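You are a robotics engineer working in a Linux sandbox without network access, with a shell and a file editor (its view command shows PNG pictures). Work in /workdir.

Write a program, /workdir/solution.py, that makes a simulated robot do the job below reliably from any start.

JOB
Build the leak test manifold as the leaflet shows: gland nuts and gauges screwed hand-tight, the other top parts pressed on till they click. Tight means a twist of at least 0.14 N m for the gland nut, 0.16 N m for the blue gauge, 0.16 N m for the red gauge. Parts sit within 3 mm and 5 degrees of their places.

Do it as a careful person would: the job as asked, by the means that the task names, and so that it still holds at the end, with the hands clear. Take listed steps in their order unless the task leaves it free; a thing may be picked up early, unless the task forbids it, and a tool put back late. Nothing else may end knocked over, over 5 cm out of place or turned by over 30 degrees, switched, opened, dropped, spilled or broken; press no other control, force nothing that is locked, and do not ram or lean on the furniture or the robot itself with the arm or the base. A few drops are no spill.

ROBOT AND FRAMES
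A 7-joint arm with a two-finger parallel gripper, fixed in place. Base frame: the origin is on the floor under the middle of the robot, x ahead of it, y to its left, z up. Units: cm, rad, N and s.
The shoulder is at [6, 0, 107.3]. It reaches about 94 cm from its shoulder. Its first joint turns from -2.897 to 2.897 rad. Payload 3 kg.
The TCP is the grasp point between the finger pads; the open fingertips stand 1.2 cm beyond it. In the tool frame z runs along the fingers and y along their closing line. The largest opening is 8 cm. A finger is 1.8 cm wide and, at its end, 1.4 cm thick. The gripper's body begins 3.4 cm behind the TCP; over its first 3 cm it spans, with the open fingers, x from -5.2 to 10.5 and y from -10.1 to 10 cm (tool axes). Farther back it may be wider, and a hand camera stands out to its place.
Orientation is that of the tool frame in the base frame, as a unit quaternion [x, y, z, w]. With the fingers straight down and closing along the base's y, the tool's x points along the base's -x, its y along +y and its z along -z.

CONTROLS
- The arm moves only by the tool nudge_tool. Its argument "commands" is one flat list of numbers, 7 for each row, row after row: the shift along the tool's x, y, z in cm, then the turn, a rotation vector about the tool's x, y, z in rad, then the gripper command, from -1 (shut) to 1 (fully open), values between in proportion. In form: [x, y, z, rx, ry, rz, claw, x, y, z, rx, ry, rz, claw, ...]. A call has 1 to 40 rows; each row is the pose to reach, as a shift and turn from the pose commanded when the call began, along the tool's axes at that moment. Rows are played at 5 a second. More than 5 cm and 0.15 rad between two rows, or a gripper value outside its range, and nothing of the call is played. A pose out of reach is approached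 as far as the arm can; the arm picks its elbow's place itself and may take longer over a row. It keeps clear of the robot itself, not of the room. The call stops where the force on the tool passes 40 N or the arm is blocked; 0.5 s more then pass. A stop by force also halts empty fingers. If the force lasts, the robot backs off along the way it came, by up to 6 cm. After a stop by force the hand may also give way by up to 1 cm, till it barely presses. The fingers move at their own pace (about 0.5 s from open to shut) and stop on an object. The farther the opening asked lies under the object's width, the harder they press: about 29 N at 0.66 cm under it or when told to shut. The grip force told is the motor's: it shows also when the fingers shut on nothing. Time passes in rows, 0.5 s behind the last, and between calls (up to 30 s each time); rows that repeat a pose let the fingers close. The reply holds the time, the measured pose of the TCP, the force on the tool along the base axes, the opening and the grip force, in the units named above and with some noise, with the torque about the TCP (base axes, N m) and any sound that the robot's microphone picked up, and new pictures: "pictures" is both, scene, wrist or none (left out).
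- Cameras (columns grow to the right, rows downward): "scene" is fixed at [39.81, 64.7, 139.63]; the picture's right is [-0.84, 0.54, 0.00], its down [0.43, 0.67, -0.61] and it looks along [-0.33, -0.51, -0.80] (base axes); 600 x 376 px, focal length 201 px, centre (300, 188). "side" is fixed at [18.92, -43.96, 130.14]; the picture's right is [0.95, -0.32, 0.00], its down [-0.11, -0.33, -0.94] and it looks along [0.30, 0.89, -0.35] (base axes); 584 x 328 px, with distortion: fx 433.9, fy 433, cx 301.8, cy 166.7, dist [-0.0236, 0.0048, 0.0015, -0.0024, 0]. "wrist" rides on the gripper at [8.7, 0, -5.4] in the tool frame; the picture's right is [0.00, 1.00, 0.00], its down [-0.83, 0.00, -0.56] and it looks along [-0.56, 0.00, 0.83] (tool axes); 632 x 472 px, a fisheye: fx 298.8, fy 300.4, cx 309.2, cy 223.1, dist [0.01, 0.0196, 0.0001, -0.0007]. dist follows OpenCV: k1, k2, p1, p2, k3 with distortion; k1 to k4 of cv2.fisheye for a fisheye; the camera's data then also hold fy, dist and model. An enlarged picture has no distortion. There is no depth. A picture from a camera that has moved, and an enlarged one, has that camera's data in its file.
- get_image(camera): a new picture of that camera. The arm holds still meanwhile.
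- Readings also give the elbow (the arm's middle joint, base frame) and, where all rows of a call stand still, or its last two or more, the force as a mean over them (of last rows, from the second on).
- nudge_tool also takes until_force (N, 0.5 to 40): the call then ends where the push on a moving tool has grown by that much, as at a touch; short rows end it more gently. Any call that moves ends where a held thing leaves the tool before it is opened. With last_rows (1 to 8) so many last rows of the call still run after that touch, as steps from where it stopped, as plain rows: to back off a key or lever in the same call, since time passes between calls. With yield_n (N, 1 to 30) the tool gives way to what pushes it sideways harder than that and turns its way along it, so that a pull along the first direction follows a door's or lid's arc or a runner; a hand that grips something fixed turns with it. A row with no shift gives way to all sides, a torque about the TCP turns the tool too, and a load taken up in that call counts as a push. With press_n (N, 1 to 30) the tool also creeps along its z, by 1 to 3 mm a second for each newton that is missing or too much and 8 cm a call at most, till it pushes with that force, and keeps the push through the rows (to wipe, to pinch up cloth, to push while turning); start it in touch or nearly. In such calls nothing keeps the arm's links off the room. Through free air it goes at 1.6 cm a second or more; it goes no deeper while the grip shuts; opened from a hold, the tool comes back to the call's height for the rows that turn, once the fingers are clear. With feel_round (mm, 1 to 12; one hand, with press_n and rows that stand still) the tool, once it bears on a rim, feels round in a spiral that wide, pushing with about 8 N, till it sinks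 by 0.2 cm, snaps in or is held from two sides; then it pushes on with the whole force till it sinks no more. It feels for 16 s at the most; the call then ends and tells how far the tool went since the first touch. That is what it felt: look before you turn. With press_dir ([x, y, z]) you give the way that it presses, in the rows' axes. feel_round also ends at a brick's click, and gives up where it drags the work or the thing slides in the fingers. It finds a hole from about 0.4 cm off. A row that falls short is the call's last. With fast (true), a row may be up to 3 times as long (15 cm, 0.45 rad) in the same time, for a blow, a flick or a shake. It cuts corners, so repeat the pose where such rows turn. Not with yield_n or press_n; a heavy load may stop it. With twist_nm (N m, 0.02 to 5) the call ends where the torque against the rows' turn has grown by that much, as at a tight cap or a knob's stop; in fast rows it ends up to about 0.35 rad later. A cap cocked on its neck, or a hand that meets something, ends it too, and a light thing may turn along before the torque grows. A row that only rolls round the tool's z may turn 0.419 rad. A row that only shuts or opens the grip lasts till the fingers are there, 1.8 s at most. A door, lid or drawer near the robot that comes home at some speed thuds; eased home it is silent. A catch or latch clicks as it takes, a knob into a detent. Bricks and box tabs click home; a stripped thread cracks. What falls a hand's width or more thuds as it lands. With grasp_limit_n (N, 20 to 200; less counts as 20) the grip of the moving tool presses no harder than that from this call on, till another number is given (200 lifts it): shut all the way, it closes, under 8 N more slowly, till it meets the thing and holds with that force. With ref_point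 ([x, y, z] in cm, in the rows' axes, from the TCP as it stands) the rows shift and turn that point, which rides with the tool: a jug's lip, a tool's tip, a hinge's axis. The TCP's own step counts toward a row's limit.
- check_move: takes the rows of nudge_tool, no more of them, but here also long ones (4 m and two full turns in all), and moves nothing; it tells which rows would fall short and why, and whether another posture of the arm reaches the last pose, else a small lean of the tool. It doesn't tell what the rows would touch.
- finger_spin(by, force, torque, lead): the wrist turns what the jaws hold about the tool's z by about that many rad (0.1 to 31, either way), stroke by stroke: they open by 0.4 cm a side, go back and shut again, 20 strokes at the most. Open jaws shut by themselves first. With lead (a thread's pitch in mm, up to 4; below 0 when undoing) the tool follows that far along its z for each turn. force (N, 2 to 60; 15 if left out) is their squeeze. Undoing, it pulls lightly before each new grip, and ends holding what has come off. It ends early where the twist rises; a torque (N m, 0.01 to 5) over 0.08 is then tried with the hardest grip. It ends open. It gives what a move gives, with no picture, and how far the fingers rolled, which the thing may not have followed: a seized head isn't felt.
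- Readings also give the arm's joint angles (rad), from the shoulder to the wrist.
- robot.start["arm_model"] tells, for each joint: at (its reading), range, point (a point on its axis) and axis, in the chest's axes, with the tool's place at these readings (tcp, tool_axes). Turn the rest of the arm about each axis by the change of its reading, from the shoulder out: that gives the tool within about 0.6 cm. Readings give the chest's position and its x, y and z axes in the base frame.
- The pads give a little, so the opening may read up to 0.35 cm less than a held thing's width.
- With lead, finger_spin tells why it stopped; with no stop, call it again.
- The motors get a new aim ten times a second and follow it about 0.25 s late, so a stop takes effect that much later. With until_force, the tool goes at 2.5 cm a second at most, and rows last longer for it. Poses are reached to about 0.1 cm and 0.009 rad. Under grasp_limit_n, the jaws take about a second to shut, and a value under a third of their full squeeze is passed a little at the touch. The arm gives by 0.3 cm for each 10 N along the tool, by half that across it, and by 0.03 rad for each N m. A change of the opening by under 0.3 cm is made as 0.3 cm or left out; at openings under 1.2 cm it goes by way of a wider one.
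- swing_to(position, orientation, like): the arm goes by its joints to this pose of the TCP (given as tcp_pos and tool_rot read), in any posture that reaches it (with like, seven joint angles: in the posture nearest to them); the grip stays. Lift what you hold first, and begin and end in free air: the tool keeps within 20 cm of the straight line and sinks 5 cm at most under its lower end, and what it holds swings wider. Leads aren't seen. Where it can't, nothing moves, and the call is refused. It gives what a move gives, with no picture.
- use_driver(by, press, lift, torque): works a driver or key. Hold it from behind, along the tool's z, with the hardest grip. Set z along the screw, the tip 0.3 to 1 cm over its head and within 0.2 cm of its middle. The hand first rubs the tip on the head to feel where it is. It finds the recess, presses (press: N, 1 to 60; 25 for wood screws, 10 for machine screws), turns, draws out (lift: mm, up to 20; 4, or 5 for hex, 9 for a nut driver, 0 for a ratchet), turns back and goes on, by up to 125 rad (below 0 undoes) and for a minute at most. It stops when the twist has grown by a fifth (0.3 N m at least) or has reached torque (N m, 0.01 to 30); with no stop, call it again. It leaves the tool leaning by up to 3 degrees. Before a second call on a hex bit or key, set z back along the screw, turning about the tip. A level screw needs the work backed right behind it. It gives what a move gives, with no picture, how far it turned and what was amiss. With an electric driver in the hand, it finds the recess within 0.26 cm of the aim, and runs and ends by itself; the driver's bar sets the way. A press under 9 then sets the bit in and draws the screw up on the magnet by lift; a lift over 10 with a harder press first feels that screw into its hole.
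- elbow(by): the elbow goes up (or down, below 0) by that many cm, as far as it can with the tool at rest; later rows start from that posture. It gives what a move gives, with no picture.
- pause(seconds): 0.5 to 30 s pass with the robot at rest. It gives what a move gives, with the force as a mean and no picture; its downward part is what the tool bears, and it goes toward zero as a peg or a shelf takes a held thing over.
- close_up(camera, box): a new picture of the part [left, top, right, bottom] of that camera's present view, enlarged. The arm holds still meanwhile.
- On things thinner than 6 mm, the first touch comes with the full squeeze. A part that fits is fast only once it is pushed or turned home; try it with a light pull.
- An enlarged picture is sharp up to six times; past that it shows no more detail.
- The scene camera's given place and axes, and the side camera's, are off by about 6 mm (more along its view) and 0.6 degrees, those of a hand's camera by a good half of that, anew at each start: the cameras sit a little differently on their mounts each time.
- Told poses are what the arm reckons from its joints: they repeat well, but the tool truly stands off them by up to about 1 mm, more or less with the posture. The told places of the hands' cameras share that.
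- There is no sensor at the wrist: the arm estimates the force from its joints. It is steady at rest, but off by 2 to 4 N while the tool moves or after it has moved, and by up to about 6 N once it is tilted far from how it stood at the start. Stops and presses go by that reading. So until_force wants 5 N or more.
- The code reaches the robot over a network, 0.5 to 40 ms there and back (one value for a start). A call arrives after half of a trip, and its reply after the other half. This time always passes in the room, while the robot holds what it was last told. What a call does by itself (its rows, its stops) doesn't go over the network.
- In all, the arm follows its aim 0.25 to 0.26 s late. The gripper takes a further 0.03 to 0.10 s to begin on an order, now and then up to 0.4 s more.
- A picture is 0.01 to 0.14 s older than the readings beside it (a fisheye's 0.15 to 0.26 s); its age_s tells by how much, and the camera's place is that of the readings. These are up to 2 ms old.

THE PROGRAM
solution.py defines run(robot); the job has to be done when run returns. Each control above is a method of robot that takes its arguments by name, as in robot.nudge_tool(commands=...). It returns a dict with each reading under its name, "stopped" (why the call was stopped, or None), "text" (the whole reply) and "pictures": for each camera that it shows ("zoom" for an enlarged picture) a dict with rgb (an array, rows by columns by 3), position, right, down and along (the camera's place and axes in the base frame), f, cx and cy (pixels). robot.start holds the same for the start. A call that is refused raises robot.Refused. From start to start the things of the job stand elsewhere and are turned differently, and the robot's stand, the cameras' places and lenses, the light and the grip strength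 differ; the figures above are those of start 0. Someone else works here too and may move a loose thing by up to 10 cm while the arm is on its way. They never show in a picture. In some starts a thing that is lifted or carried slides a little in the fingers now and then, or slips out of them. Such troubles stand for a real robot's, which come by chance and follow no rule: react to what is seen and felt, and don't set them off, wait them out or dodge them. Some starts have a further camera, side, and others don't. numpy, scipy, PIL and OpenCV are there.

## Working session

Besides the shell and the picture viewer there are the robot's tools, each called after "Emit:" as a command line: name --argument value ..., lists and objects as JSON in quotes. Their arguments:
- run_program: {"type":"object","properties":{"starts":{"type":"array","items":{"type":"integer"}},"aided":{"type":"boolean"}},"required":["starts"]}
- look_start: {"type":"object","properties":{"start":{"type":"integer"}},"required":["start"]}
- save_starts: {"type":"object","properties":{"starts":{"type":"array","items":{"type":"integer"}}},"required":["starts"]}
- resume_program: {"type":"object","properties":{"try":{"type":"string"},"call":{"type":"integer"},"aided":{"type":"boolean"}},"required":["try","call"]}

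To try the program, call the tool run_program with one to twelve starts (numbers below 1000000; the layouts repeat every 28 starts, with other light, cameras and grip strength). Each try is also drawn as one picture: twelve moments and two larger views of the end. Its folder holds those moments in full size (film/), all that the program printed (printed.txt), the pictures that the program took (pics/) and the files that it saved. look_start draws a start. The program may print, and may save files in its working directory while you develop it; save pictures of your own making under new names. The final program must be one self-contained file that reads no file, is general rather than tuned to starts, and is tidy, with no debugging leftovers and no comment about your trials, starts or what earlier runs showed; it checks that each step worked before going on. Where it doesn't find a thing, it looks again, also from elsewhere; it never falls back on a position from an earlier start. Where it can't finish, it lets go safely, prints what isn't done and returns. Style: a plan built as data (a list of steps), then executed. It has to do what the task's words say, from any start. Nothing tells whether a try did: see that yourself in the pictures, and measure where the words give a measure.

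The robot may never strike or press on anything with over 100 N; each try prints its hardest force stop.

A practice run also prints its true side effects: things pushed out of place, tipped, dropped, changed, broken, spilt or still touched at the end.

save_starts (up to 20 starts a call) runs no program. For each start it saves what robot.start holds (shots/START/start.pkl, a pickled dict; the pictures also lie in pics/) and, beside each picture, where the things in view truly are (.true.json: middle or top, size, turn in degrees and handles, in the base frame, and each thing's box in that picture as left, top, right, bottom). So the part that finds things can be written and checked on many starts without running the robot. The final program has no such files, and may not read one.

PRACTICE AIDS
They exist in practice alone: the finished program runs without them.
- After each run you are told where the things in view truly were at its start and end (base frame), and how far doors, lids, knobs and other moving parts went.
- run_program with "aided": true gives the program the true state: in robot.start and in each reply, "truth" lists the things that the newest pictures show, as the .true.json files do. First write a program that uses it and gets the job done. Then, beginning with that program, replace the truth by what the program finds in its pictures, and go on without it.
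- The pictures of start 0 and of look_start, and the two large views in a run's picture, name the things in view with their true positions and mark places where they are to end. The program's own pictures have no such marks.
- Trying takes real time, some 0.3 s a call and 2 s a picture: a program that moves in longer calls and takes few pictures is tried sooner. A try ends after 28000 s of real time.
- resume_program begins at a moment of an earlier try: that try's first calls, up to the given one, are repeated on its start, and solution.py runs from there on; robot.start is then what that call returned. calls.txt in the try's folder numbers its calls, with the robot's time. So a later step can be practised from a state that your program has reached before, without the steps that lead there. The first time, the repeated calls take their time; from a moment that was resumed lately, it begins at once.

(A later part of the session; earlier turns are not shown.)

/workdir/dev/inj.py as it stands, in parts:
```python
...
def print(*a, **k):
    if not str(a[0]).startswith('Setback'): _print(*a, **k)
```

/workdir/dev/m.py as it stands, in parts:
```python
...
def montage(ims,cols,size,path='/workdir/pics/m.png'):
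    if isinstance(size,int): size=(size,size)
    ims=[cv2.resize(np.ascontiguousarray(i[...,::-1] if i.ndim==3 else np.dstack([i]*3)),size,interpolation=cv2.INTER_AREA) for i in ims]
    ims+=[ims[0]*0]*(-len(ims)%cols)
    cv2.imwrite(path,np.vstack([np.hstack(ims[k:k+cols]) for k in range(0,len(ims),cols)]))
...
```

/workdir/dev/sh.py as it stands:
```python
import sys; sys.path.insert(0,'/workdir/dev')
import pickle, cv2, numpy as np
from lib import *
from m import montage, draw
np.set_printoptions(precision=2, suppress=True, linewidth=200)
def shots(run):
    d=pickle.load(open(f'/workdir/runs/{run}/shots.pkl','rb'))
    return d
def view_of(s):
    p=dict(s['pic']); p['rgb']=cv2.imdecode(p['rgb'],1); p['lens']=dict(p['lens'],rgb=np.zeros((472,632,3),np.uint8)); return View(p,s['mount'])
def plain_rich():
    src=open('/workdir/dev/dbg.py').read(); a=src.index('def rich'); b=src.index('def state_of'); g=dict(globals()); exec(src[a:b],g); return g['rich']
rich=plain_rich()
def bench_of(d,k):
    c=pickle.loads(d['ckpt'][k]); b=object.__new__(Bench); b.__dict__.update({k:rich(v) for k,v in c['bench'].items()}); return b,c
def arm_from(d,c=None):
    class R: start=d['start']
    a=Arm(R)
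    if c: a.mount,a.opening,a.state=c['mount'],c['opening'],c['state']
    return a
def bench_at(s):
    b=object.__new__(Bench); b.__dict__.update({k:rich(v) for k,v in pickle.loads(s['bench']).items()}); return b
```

```bash
cd /workdir && awk '/== 5 /,0' runs/029_start36/log.txt | grep -B3 -A1 "fell short" | cut -c1-330 | head -14; cat dev/p6_see.py; cat > dev/t56.py <<'E'
from sh import *
d=shots('029_start36'); S=[s for s in d['shots'] if s['step']==5]
print([(i,s['by'][-3:]) for i,s in enumerate(S[:9])])
montage([view_of(s).rgb for s in S[1:7]],3,400)
E
rm -f pics/m.png; python dev/t56.py
```

```text
     #248 nudge [54.63, 48.32, 111.82] F [-0.3, 0.9, 0.2] w 2.0  {'out of reach, ': 'row 3 (row 3: joint 1 at its end (1 is at the shoulder); short by 1.3 cm and 0.105 rad)'}
     #249 nudge [54.55, 48.32, 111.84] F [0.2, -0.2, 0.3] w 2.0  {'out of reach, ': 'row 1 (row 1: joint 1 at its end (1 is at the shoulder); short by 1.2 cm and 0.105 rad)'}
     #250 nudge [54.42, 48.5, 111.84] F [-0.2, 0.8, 0.3] w 2.0  {'out of reach, ': 'row 1 (row 1: joint 1 at its end (1 is at the shoulder); short by 1.3 cm and 0.105 rad)'}
  !! the arm fell short
  no vantage
--
     #251 nudge [54.45, 48.4, 111.8] F [0.0, -0.1, 0.2] w 2.0  {'out of reach, ': 'row 1 (row 1: joint 1 at its end (1 is at the shoulder); short by 0.7 cm and 0.105 rad)'}
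     #252 nudge [54.45, 48.39, 111.8] F [0.6, 1.1, -0.1] w 2.0  {'out of reach, ': 'row 1 (row 1: joint 1 at its end (1 is at the shoulder); short by 0.7 cm and 0.105 rad)'}
     #253 nudge [54.45, 48.4, 111.8] F [0.7, 1.1, -0.1] w 2.0  {'out of reach, ': 'row 1 (row 1: joint 1 at its end (1 is at the shoulder); short by 0.7 cm and 0.105 rad)'}
  !! the arm fell short
  no vantage
--
     #254 nudge [54.54, 48.4, 111.82] F [1.5, 1.1, 0.0] w 2.0  {'out of reach, ': 'row 1 (row 1: joint 1 at its end (1 is at the shoulder); short by 1.5 cm and 0.105 rad)'}
     #255 nudge [54.54, 48.4, 111.82] F [1.6, 1.1, 0.0] w 2.0  {'out of reach, ': 'row 1 (row 1: joint 1 at its end (1 is at the shoulder); short by 1.5 cm and 0.105 rad)'}


# The looks of each material: usual redness, blueness and brightness, then the spread of each.
LOOKS = {
    "mat": [(0.30, -0.19, 4.1, 0.03, 0.03, 0.18), (0.27, -0.16, 3.7, 0.04, 0.04, 0.25)],
    "wood": [(0.19, -0.32, 5.05, 0.03, 0.055, 0.16), (0.24, -0.46, 4.65, 0.035, 0.08, 0.25),
             (0.09, -0.22, 5.4, 0.06, 0.08, 0.15)],
    "plate": [(-0.03, 0.015, 5.3, 0.018, 0.02, 0.4)],
    "paint": [(-0.8, 0.47, 4.15, 0.12, 0.06, 0.3)],
    "white": [(0.0, -0.03, 5.35, 0.025, 0.03, 0.22)],
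    "white side": [(0.06, -0.07, 4.55, 0.05, 0.035, 0.32), (0.0, -0.04, 5.25, 0.025, 0.03, 0.25)],
    "steel": [(-0.01, 0.01, 4.95, 0.03, 0.03, 0.4)],
    "steel side": [(0.01, 0.0, 4.7, 0.04, 0.035, 0.42), (0.2, -0.13, 3.8, 0.09, 0.07, 0.4)],
    "brass": [(0.11, -0.39, 4.9, 0.04, 0.07, 0.32), (0.01, -0.17, 5.55, 0.03, 0.1, 0.16)],
    "brass side": [(0.37, -0.45, 3.5, 0.08, 0.16, 0.3), (0.14, -0.45, 4.5, 0.06, 0.12, 0.45)],
    "cup": [(0.11, -0.39, 4.9, 0.04, 0.07, 0.32), (0.01, -0.17, 5.55, 0.03, 0.1, 0.16),
            (0.2, -0.6, 4.3, 0.07, 0.15, 0.45)],
    "gauze": [(0.18, -0.17, 3.7, 0.06, 0.06, 0.25), (0.025, -0.085, 4.7, 0.025, 0.025, 0.3)],
    "hole": [(0.2, -0.22, 3.1, 0.11, 0.2, 0.5), (0.02, -0.06, 4.2, 0.04, 0.04, 0.45)],
    "inside": [(0.16, -0.45, 3.8, 0.05, 0.12, 0.6)],
    "black": [(0.08, -0.07, 3.6, 0.045, 0.035, 0.45), (0.23, -0.14, 3.25, 0.06, 0.04, 0.3)],
    "glass": [(0.09, -0.06, 3.95, 0.04, 0.035, 0.28)],
    "blue": [(-0.46, 0.56, 4.5, 0.17, 0.13, 0.38)],
    "red": [(1.25, 0.0, 4.3, 0.3, 0.08, 0.4)],
    "yellow": [(0.2, -1.25, 4.75, 0.06, 0.32, 0.33)],
    "green": [(-0.72, -0.55, 4.2, 0.2, 0.12, 0.38)]}
# These may mirror or show what lies round them, so another colour counts little against them.
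UNSURE = {"steel side", "brass side", "gauze", "hole", "inside", "glass"}


def tones(rgb):
    """Redness, blueness and brightness of each pixel, with the light's cast and the exposure taken out."""
    logs = np.log(rgb.astype(np.float32) + 8)
    values = np.stack([logs[..., 0] - logs[..., 1], logs[..., 2] - logs[..., 1], logs.mean(-1)], -1)
    classes = colour_classes(rgb)
    casts = np.concatenate([values[classes[name] > 0.8] - LOOKS[name][0][:3] for name in ("mat", "wood")])
    return values - (np.median(casts, 0) if len(casts) > 0.02 * values[..., 0].size else 0.0)


def likeness(values, material):
    """The log of how likely these tones are for the material."""
    return np.max([-np.log(look[3:]).sum() - 4.5 * np.log1p((((values - look[:3]) / look[3:]) ** 2).sum(-1) / 6)
                   for look in LOOKS[material]], 0)


def cover(view, solids, margin=0.0):
    """The pixels that show any of these solids."""
    canvas = np.zeros(view.rgb.shape[:2], np.uint8)
    for solid in solids:
        points = solid.skin(margin)
        points = points[(points - view.origin) @ view.axes[:, 2] > 1.0]
        if len(points):
            cv2.fillConvexPoly(canvas, cv2.convexHull(np.round(view.project(points)).astype(np.int32)), 1)
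    return canvas > 0


def ground_under(view, level=MAT):
    """The point of a level that each pixel of an enlarged picture looks at."""
    pic = view.picture
    rows, columns = np.indices(view.rgb.shape[:2])
    rays = np.stack([(columns - pic["cx"]) / pic["f"], (rows - pic["cy"]) / pic.get("fy", pic["f"]), 0 * rows + 1], -1)
    rays = rays @ view.axes.T
    return view.origin + rays * (level - view.origin[2]) / np.minimum(rays[..., 2:], -0.05)


def crop(image, corner, size):
    return cv2.warpAffine(image, np.c_[np.eye(2), -corner], (size, size), flags=cv2.INTER_NEAREST)


class Evidence:
    """How much each pixel of a picture speaks for each material rather than for what lies behind it."""

    def __init__(self, view, level, surroundings, rest):
        """surroundings(view) tells what to leave out and where each background may be; rest settles a part on a ray."""
        pixel = view.pixel(ground_under(view.shrunk(0.0), level).mean((0, 1)))
        self.sharp, self.view = (view.shrunk(pixel * detail) for detail in (45, 10))
        self.level, self.rest = level, rest
        blind, backgrounds = surroundings(self.view)
        blind |= View(view.picture["lens"], view.mount).project(ground_under(self.view))[..., 1] > FREE_ROWS
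        self.hidden = cv2.resize(blind.astype(np.uint8), self.sharp.rgb.shape[1::-1], interpolation=cv2.INTER_NEAREST)
        values, plate = tones(self.view.rgb), dict(backgrounds).get("plate", np.False_)
        if plate.sum() > 300:
            values[..., :2] -= np.median(values[plate], 0)[:2] - LOOKS["plate"][0][:2]
        odds = {name: likeness(values, name) for name in LOOKS if name != "plate" or plate.any()}
        if plate.any():
            odds["plate"] -= 5.0 * edge_strength(self.view, 1.0)
        behind = np.max([np.where(where, odds[name], -np.inf) for name, where in backgrounds if name in odds], 0)
        rival = np.maximum(behind, np.max(list(odds.values()), 0) - 3.0)
        self.maps = {name: (np.maximum(value - rival, -0.8 if name in UNSURE else -2.5) * ~blind).astype(np.float32)
                     for name, value in odds.items()}

    def explain(self, part):
        """Takes a known part's pixels out of the evidence."""
        rest = ~cover(self.view, part.solids, 0.15)
        for image in self.maps.values():
            image *= rest

    def match(self, part, reach):
        """Where the part fits best within reach: the weight of evidence, its share of the most, and the pixel."""
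        pixel = self.view.pixel(part.centre)
        half, reach = int(1.35 * part.kind.size / pixel) + 2, int(reach / pixel) + 1
        middle = self.view.project(part.centre)
        corner = np.round(middle) - half
        pieces = part.paint(self.view, corner, (2 * half + 1,) * 2)
        materials = np.array([""] + part.kind.materials)
        score = 0.0
        for name in sorted(set(part.kind.materials)):
            window = crop(self.maps[name], corner - reach, 2 * (half + reach) + 1)
            score = score + cv2.matchTemplate(window, (materials == name).astype(np.float32)[pieces], cv2.TM_CCORR)
        best = np.unravel_index(score.argmax(), score.shape)
        return score[best] * pixel ** 2, score[best] / (3.0 * max(np.count_nonzero(pieces), 1)), middle + best[::-1] - reach

    def best(self, parts, reach, ways=LEVEL):
        """The weight of evidence for the likeliest of these poses, and the part moved to where it fits."""
        weight, quality, pixel, part = max(((*self.match(part, reach), part) for part in parts), key=lambda m: m[0])
        return weight, Part(part.kind, self.view.slide(part.centre, pixel, ways), part.axes, quality)

    def resting(self, kind, tilt, place):
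        """The same for a part that rests with this tilt near this place."""
        part = Part(kind, place + UP * kind.rest_height(tilt), turn([0.0, tilt, 0.0]))
        leaning = abs(np.sin(tilt)) > 0.1
        spun = [part.moved(0.0, UP * yaw) for yaw in np.arange(16 if leaning else 1) * np.pi / 8]
        part = self.best(spun, kind.size)[1]
        ray = part.centre - self.view.origin
        part = self.rest(part, ray / ray[2])
        return self.best([part.moved(0.0, UP * yaw) for yaw in (np.linspace(-0.2, 0.2, 7) if leaning else [0.0])], 0.5)

    def refine(self, part, loose, reaches):
        """The part fitted to the edges, and the share of its edges that the picture bears out."""
        spins = np.arange(8) * np.pi / 24 if part.kind.hexagonal.any() else [0.0]
        part = max((part.moved(0.0, spin * part.axes[:, 2]) for spin in spins),
                   key=lambda spun: part_support(self.sharp, spun, self.hidden, reaches[0] / 1.5))
        part = fit_part(self.sharp, part, self.hidden, loose, reaches)
        return part_support(self.sharp, part, self.hidden, reaches[-1] / 2), part

    def identify(self, kinds, place, askew):
        """The likeliest part of these kinds that rests near this place, askew if it may, with how well it fits."""
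        tilts, loose = (np.radians([30, 60, 125]), 0.15) if askew else ([], 0.02)
        guesses = [self.resting(kind, tilt, place) for kind in kinds for tilt in (*kind.tilts, *tilts)]
        guesses.sort(key=lambda guess: -guess[0])
        rated = []
        for weight, part in guesses[:4]:
            if weight >= min(guesses[0][0], 0.55 * guesses[0][0]):
                support, part = self.refine(part, np.array([0.3, 0.3, 0.02, loose, loose, 0.3]), (0.15, 0.09))
                part.quality = np.sqrt(max(part.quality, 0.0) * support)
                rated.append((weight * (0.15 + support) * (1.0 if part.tilt < 2.0 else 0.75), part))
        return max(rated, key=lambda guess: guess[0])[1]

    def in_sight(self, part):
        """Whether the picture holds a part's place, and nothing known hides the most of it."""
        view = self.sharp
        return (view.sees(part.centre, 0.9 * part.kind.size / view.pixel(part.centre))
                and self.hidden[cover(view, part.solids)].mean() < 0.5)

    def find_parts(self, kinds, askew=False):
        """All that looks like one of these kinds of part."""
        ground, found = ground_under(self.view, self.level), []
        pixel = self.view.pixel(ground[tuple(np.array(ground.shape[:2]) // 2)])
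        untried = np.ones(ground.shape[:2], np.uint8)
        for _ in range(40):
            keys = {key: cv2.GaussianBlur(np.maximum(self.maps[key], 0), (0, 0), 0.3 / pixel)
                    for key in {key for kind in kinds for key in kind.keys}}
            interest = np.max(list(keys.values()), 0) * untried
            spot = np.array(np.unravel_index(interest.argmax(), interest.shape)[::-1])
            if interest.max() < 0.4:
                break
            cv2.circle(untried, spot.tolist(), int(0.9 / pixel), 0, -1)
            near = int(2.0 / pixel)
            likely = [kind for kind in kinds
                      if max(crop(keys[key], spot - near, 2 * near).max() for key in kind.keys) > 0.3]
            part = self.identify(likely, self.view.slide(ground[spot[1], spot[0]] + UP, spot, LEVEL) - UP, askew)
            if part.quality > 0.15:
                found.append(part)
                self.explain(part)
        return [part for part in found if self.in_sight(part)]
[(0, ['search', 'inspect', 'zoom']), (1, ['search', 'inspect', 'zoom']), (2, ['find', 'inspect', 'zoom']), (3, ['find', 'scan', 'zoom']), (4, ['find', 'inspect', 'zoom']), (5, ['find', 'scan', 'zoom']), (6, ['find', 'inspect', 'zoom']), (7, ['find', 'scan', 'zoom']), (8, ['search', 'scan', 'zoom'])]
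```

View /workdir/pics/m.png

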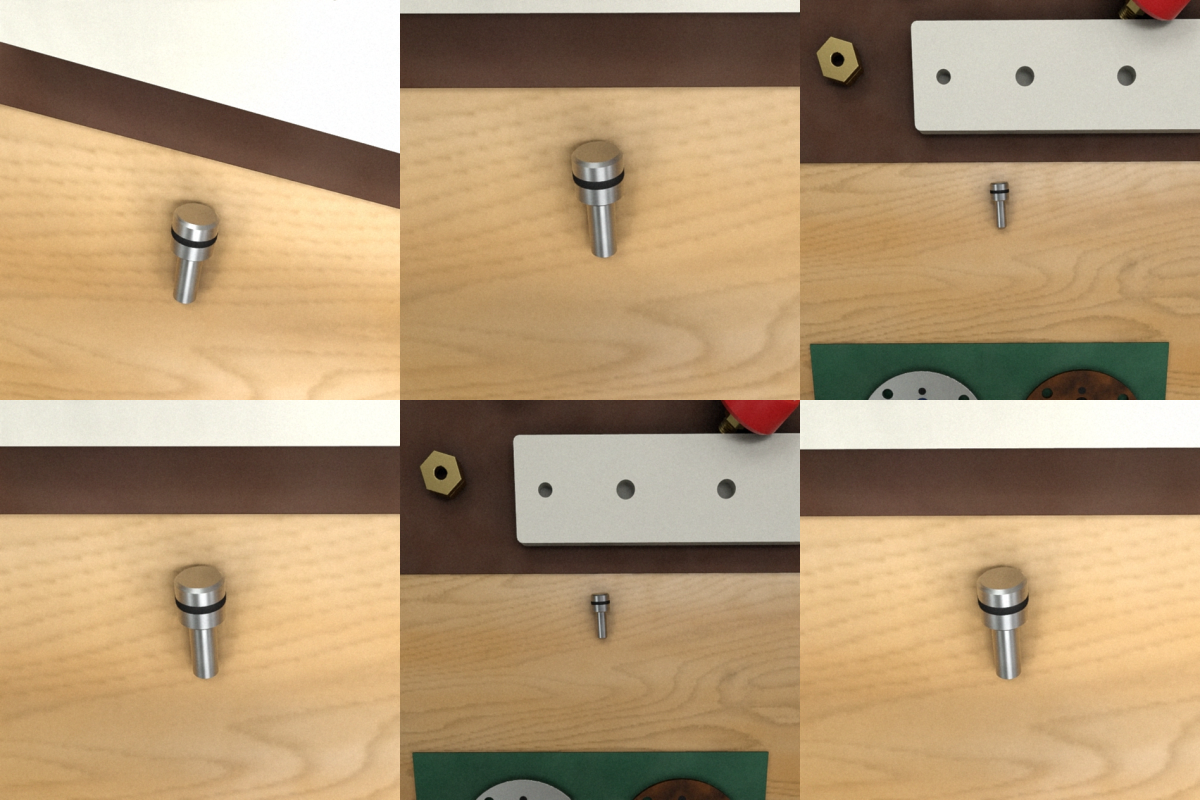

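```bash
cd /workdir; wc -l dev/p[0-9]*.py; cat dev/p0_geometry.py dev/p1_arm.py
```

```text
   144 dev/p0_geometry.py
   163 dev/p1_arm.py
    56 dev/p2_find.py
    73 dev/p3_room.py
   175 dev/p4_fit.py
   163 dev/p5_parts.py
   175 dev/p6_see.py
   136 dev/p7_bench.py
   316 dev/p8_plan.py
   152 dev/p90_hand.py
   141 dev/p91_eye.py
   207 dev/p92_job.py
  1901 total
import re
from collections import namedtuple
from contextlib import suppress
from copy import copy
from functools import cached_property, lru_cache
from itertools import chain, islice, product

import cv2
import numpy as np
from scipy.optimize import least_squares
from scipy.spatial.transform import Rotation

UP = np.array([0.0, 0.0, 1.0])
LEVEL = np.eye(3)[:2]
BENCH = 84.0
MAT = BENCH + 0.2
PLATE = MAT + 4.4
TIP = 1.2


def unit(v):
    v = np.asarray(v, float)
    return v / np.maximum(np.linalg.norm(v, axis=-1, keepdims=True), 1e-9)


def dot(a, b):
    return np.sum(a * b, axis=-1)


def turn(vector):
    """Rotation matrix of a rotation vector."""
    return Rotation.from_rotvec(vector).as_matrix()


def heading(angle):
    return np.array([np.cos(angle), np.sin(angle), 0.0])


def wrap(angle, period=2 * np.pi):
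    return (angle + period / 2) % period - period / 2


def angle_between(a, b):
    return np.arccos(np.clip(dot(unit(a), unit(b)), -1.0, 1.0))


def swing(a, b):
    """The shortest rotation vector that takes direction a to direction b."""
    return unit(np.cross(a, b)) * angle_between(a, b)


def axes_along(axis):
    """Axes of which the third is this one and the second is level."""
    side = unit(np.cross(UP, axis) + [0.0, 1e-6, 0.0])
    return np.stack([np.cross(side, axis), side, axis], -1)


def turn_size(a, b):
    """The angle between two orientations."""
    return np.arccos(np.clip((np.sum(a * b, axis=(-1, -2)) - 1) / 2, -1.0, 1.0))


def hand_down(yaw, lean=0.0):
    """Tool axes with the camera looking toward yaw; lean > 0 lifts the camera's side."""
    c, s = np.cos(yaw), np.sin(yaw)
    return np.array([[-c, -s, 0.0], [-s, c, 0.0], [0.0, 0.0, -1.0]]) @ turn([0.0, lean, 0.0])


class View:
    """A picture with its camera; mount corrects the told place of the hand's camera."""

    def __init__(self, picture, mount=None):
        self.picture = picture
        self.rgb = picture["rgb"]
        self.set_mount(np.zeros(6) if mount is None else mount)

    def set_mount(self, mount):
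        told = np.array([self.picture[k] for k in ("right", "down", "along")], float).T
        self.mount = mount
        self.origin = np.asarray(self.picture["position"], float) + told @ mount[:3]
        self.axes = told @ turn(mount[3:])

    @cached_property
    def shade(self):
        return cv2.GaussianBlur(self.rgb.astype(np.float32) + 12, (0, 0), 0.8)

    def pixel(self, point):
        """The size of a pixel at this point."""
        return max((point - self.origin) @ self.axes[:, 2], 1.0) / self.picture["f"]

    def shrunk(self, factor):
        size = np.maximum(np.round(np.array(self.rgb.shape[1::-1]) * min(factor, 1.0)), 2).astype(int)
        kx, ky = size / self.rgb.shape[1::-1]
        pic = self.picture
        return View(dict(pic, rgb=cv2.resize(self.rgb, tuple(size), interpolation=cv2.INTER_AREA),
                         f=pic["f"] * kx, fy=pic.get("fy", pic["f"]) * ky,
                         cx=(pic["cx"] + 0.5) * kx - 0.5, cy=(pic["cy"] + 0.5) * ky - 0.5), self.mount)

    def slide(self, point, pixel, ways):
        """The point moved along two ways till it is seen at this pixel."""
        for _ in range(4):
            seen = self.project(point + np.vstack([np.zeros(3), 0.01 * ways]))
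            point = point + np.linalg.lstsq((seen[1:] - seen[0]).T / 0.01, pixel - seen[0], rcond=None)[0] @ ways
        return point

    def project(self, points):
        pic = self.picture
        q = (np.asarray(points, float) - self.origin) @ self.axes
        depth = np.maximum(q[..., 2], 1e-3)
        x, y = q[..., 0] / depth, q[..., 1] / depth
        r2 = x * x + y * y
        if pic.get("model") == "fisheye":
            r = np.sqrt(r2) + 1e-9
            t = np.arctan(r)
            scale = t * np.polyval([*pic["dist"][::-1], 1.0], t * t) / r
            x, y = x * scale, y * scale
        elif "dist" in pic:
            k1, k2, p1, p2, k3 = pic["dist"]
            scale = np.polyval([k3, k2, k1, 1.0], np.minimum(r2, 2.0))
            x, y = (x * scale + 2 * p1 * x * y + p2 * (r2 + 2 * x * x),
                    y * scale + p1 * (r2 + 2 * y * y) + 2 * p2 * x * y)
        return np.stack([x * pic["f"] + pic["cx"], y * pic.get("fy", pic["f"]) + pic["cy"]], -1)

    def sees(self, points, margin=1.0):
        pixels = self.project(points)
        size = np.array(self.rgb.shape[1::-1])
        ahead = unit(points - self.origin) @ self.axes[:, 2] > 0.35
        return ahead & np.all((pixels > margin) & (pixels < size - 1 - margin), axis=-1)


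class Frame:
    """A place and a turn about the vertical."""

    def __init__(self, place, yaw):
        self.place, self.yaw, self.axes = np.array(place, float), yaw, turn(yaw * UP)

    def at(self, points):
        return self.place + np.asarray(points, float) @ self.axes.T

    def local(self, points):
        return (points - self.place) @ self.axes

    def moved(self, change):
        return Frame(self.place + [change[0], change[1], 0.0], self.yaw + change[2])


class Arm:
    """The robot's moves, given as poses of the TCP in the base frame."""

    def __init__(self, robot):
        self.robot = robot
        self.state = robot.start
        self.opening, self.clicked = 8.0, False
        self.mount = np.zeros(6)
        model = robot.start["arm_model"]
        points, axes = np.array(model["point"]), np.array(model["axis"])
        tool = np.array(model["tool_axes"]).T
        self.shoulder = points[0] + robot.start["chest position"]
        self.upper = np.linalg.norm(points[3] - points[1])
        self.fore = np.linalg.norm(points[4] - points[3])
        self.fore_skew = angle_between(points[4] - points[3], axes[4])
        wrist = (points[5] - model["tcp"]) @ tool
        self.hand_length, self.wrist_offset = -wrist[2], np.hypot(wrist[0], wrist[1])
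        self.roll_zero = wrap(model["at"][6] - np.arctan2(-wrist[1], wrist[0]))
        self.ranges = np.array(model["range"])
        self.lens = robot.start["pictures"]["wrist"]
        camera = View(self.lens)
        self.camera_at = (camera.origin - self.position) @ tool
        self.camera_axes = tool.T @ camera.axes

    @property
    def position(self):
        return np.array(self.state["tcp_pos"], float)

    @property
    def axes(self):
        return Rotation.from_quat(self.state["tool_rot"]).as_matrix()

    def posture(self, position, axes):
        """Elbow-up posture for poses: elbow, wrist, stretch left, the wrist's bend, its forward part and its roll."""
        z = axes[..., 2]
        toward = unit((position - self.shoulder) * [1, 1, 0])
        fore_axis = unit(toward - UP)
        for _ in range(5):
            # A wrist that is nearly straight stays untwisted, as the elbow takes over the sideways lean.
            straight = 1.2 * np.clip(1 - angle_between(fore_axis, z) / 0.9, 0, 1)[..., None]
            lead = fore_axis + straight * np.cross(z, np.cross(UP, toward))
            back = -unit(lead - dot(lead, z)[..., None] * z)
            wrist = position - self.hand_length * z + self.wrist_offset * back
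            span = np.linalg.norm(wrist - self.shoulder, axis=-1)
            out = unit(wrist - self.shoulder)
            over = unit(UP - out[..., 2:] * out)
            cosine = (span ** 2 + self.fore ** 2 - self.upper ** 2) / (2 * span * self.fore)
            dip = np.arccos(np.clip(cosine, -1.0, 1.0))[..., None]
            elbow = wrist - self.fore * (np.cos(dip) * out - np.sin(dip) * over)
            fore_axis = np.cos(dip + self.fore_skew) * out - np.sin(dip + self.fore_skew) * over
        roll = self.roll_zero + np.arctan2(-dot(back, axes[..., 1]), dot(back, axes[..., 0]))
        middle, side = self.ranges[6].mean(), np.cross(out, over)
        forward, sideways = dot(z, np.cross(fore_axis, side)), dot(z, side)
        return dict(elbow=elbow, wrist=wrist, stretch=self.upper + self.fore - span, span=span,
                    bend=angle_between(fore_axis, z), forward=forward + 0.3 * np.abs(sideways),
                    roll=middle + wrap(roll - middle))

    def strain(self, positions, axes):
        """How near poses are to the arm's limits: 0 at ease, infinite beyond them."""
        pose, (low, high) = self.posture(positions, axes), self.ranges[6]
        room = np.stack([(pose["stretch"] - 0.6) / 4.4, (pose["span"] - 21) / 8, (pose["forward"] + 0.2) / 0.6,
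                         (2.25 - pose["bend"]) / 0.3, (pose["roll"] - low + 0.3) / 0.8,
                         (high + 0.3 - pose["roll"]) / 0.8], -1)
        return np.where(room.min(-1) < 0, np.inf, np.clip(1 - room, 0, 1) ** 2 @ [1, 3, 1, 1, 1, 1])

    def path(self, start, goal, step):
        """Poses from start to goal; far goals are reached round the shoulder, with the wrist's roll in its range."""
        (p0, r0), (p1, r1) = start, goal
        lean = swing(r0[:, 2], r1[:, 2])
        rest = (turn(lean) @ r0).T @ r1
        spin = np.arctan2(rest[1, 0], rest[0, 0])
        a, b = p0 - self.shoulder, p1 - self.shoulder
        sweep = wrap(np.arctan2(b[1], b[0]) - np.arctan2(a[1], a[0]))
        roll, reading = self.posture(p0, r0)["roll"], self.state["joint angles"][6]
        if abs(wrap(roll - reading)) < 0.8:
            roll = reading + wrap(roll - reading)
        if turn_size(r0, r1) > 0.3 or abs(sweep) > 0.3:
            spin += 2 * np.pi * np.round((self.posture(p1, r1)["roll"] - roll - sweep - spin) / (2 * np.pi))
        length = max(np.linalg.norm(b - a), abs(sweep) * max(np.hypot(*a[:2]), np.hypot(*b[:2])))
        count = int(np.ceil(max(length / step, np.hypot(np.linalg.norm(lean), spin) / 0.105, 1)))
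        poses = []
        for t in np.arange(1, count + 1) / count:
            p = p0 + t * (p1 - p0)
            if abs(sweep) > 0.3:
                radius = (1 - t) * np.hypot(*a[:2]) + t * np.hypot(*b[:2])
                p[:2] = (self.shoulder + radius * heading(np.arctan2(a[1], a[0]) + t * sweep))[:2]
            poses.append((p, turn(t * lean) @ r0 @ turn([0.0, 0.0, t * spin])))
        return poses

    def note(self, reply):
        self.state, heard = reply, str(reply.get("heard"))
        self.clicked = (self.clicked or "snap" in heard) and "pop" not in heard
        return reply["stopped"]

    def play(self, poses, **options):
        """Goes through these poses; tells why it stopped, if it did."""
        p0, r0 = self.position, self.axes
        rows = [[*((p - p0) @ r0), *Rotation.from_matrix(r0.T @ r).as_rotvec(), self.opening / 4 - 1] for p, r in poses]
        return self.note(self.robot.nudge_tool(commands=np.ravel(rows).tolist(), **options))

    def stay(self, rows, **options):
        return self.play([(self.position, self.axes)] * rows, **options)

    def move(self, position, axes=None, step=3.5, **options):
        """Goes to a pose; tells why it didn't get there, if so."""
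        goal, misses = (position, self.axes if axes is None else axes), 0
        while misses < 3:
            poses = self.path((self.position, self.axes), goal, step)
            rows = (poses + poses[-1:])[:28]
            if self.play(rows, **options):
                return self.state["stopped"]
            if np.linalg.norm(self.position - rows[-1][0]) > 0.6 or turn_size(self.axes, rows[-1][1]) > 0.04:
                misses += 1
            elif len(poses) < 28:
                return None
        return "the arm fell short"

    def settle(self, position, axes):
        """Takes out what is left of the way to a pose."""
        for _ in range(3):
            if np.linalg.norm(self.position - position) > 0.04 or turn_size(self.axes, axes) > 0.01:
                self.move(position, axes, 1.0)

    def set_jaws(self, opening):
        """Gives the opening that the fingers have reached."""
        self.opening = opening
        self.stay(3, grasp_limit_n=40)
        return self.state["width"]

    def lift_elbow(self):
        return self.note(self.robot.elbow(by=10))

    def spin(self, angle, pitch, torque):
        """Turns what is between the fingers along a thread; gives how far they have turned, and why they stopped."""
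        turned, stopped = 0.0, None
        for _ in range(6):
            if not stopped and turned < abs(angle) - 0.5:
                by = np.sign(angle) * min(abs(angle) - turned, 25.0)
                stopped = self.note(self.robot.finger_spin(by=by, lead=np.sign(angle) * pitch, torque=torque))
                self.opening, turned = self.state["width"], turned + abs(self.state["fingers rolled"])
        return turned, stopped

    def camera(self):
        """The hand's camera where it is told to be now, without a picture."""
        axes = self.axes @ self.camera_axes
        return View(dict(self.lens, position=self.position + self.axes @ self.camera_at,
                         right=axes[:, 0], down=axes[:, 1], along=axes[:, 2]), self.mount)

    def look(self):
        return View(self.robot.get_image(camera="wrist")["pictures"]["wrist"], self.mount)

    def zoom(self, points):
        """An enlarged picture that holds these points."""
        lens = self.camera()
        pixels = lens.project(points).reshape(-1, 2)
        size = np.array(self.lens["rgb"].shape[1::-1])
        half = np.clip(np.ptp(pixels, axis=0).max() / 2 + 7, size[0] / 12, size[1] / 2 - 1)
        middle = np.clip((pixels.min(0) + pixels.max(0)) / 2, half, size - half)
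        box = [int(round(v)) for v in (*(middle - half), *(middle + half))]
        picture = self.robot.close_up(camera="wrist", box=box)["pictures"]["zoom"]
        return View(dict(picture, lens=lens.picture), self.mount)
```

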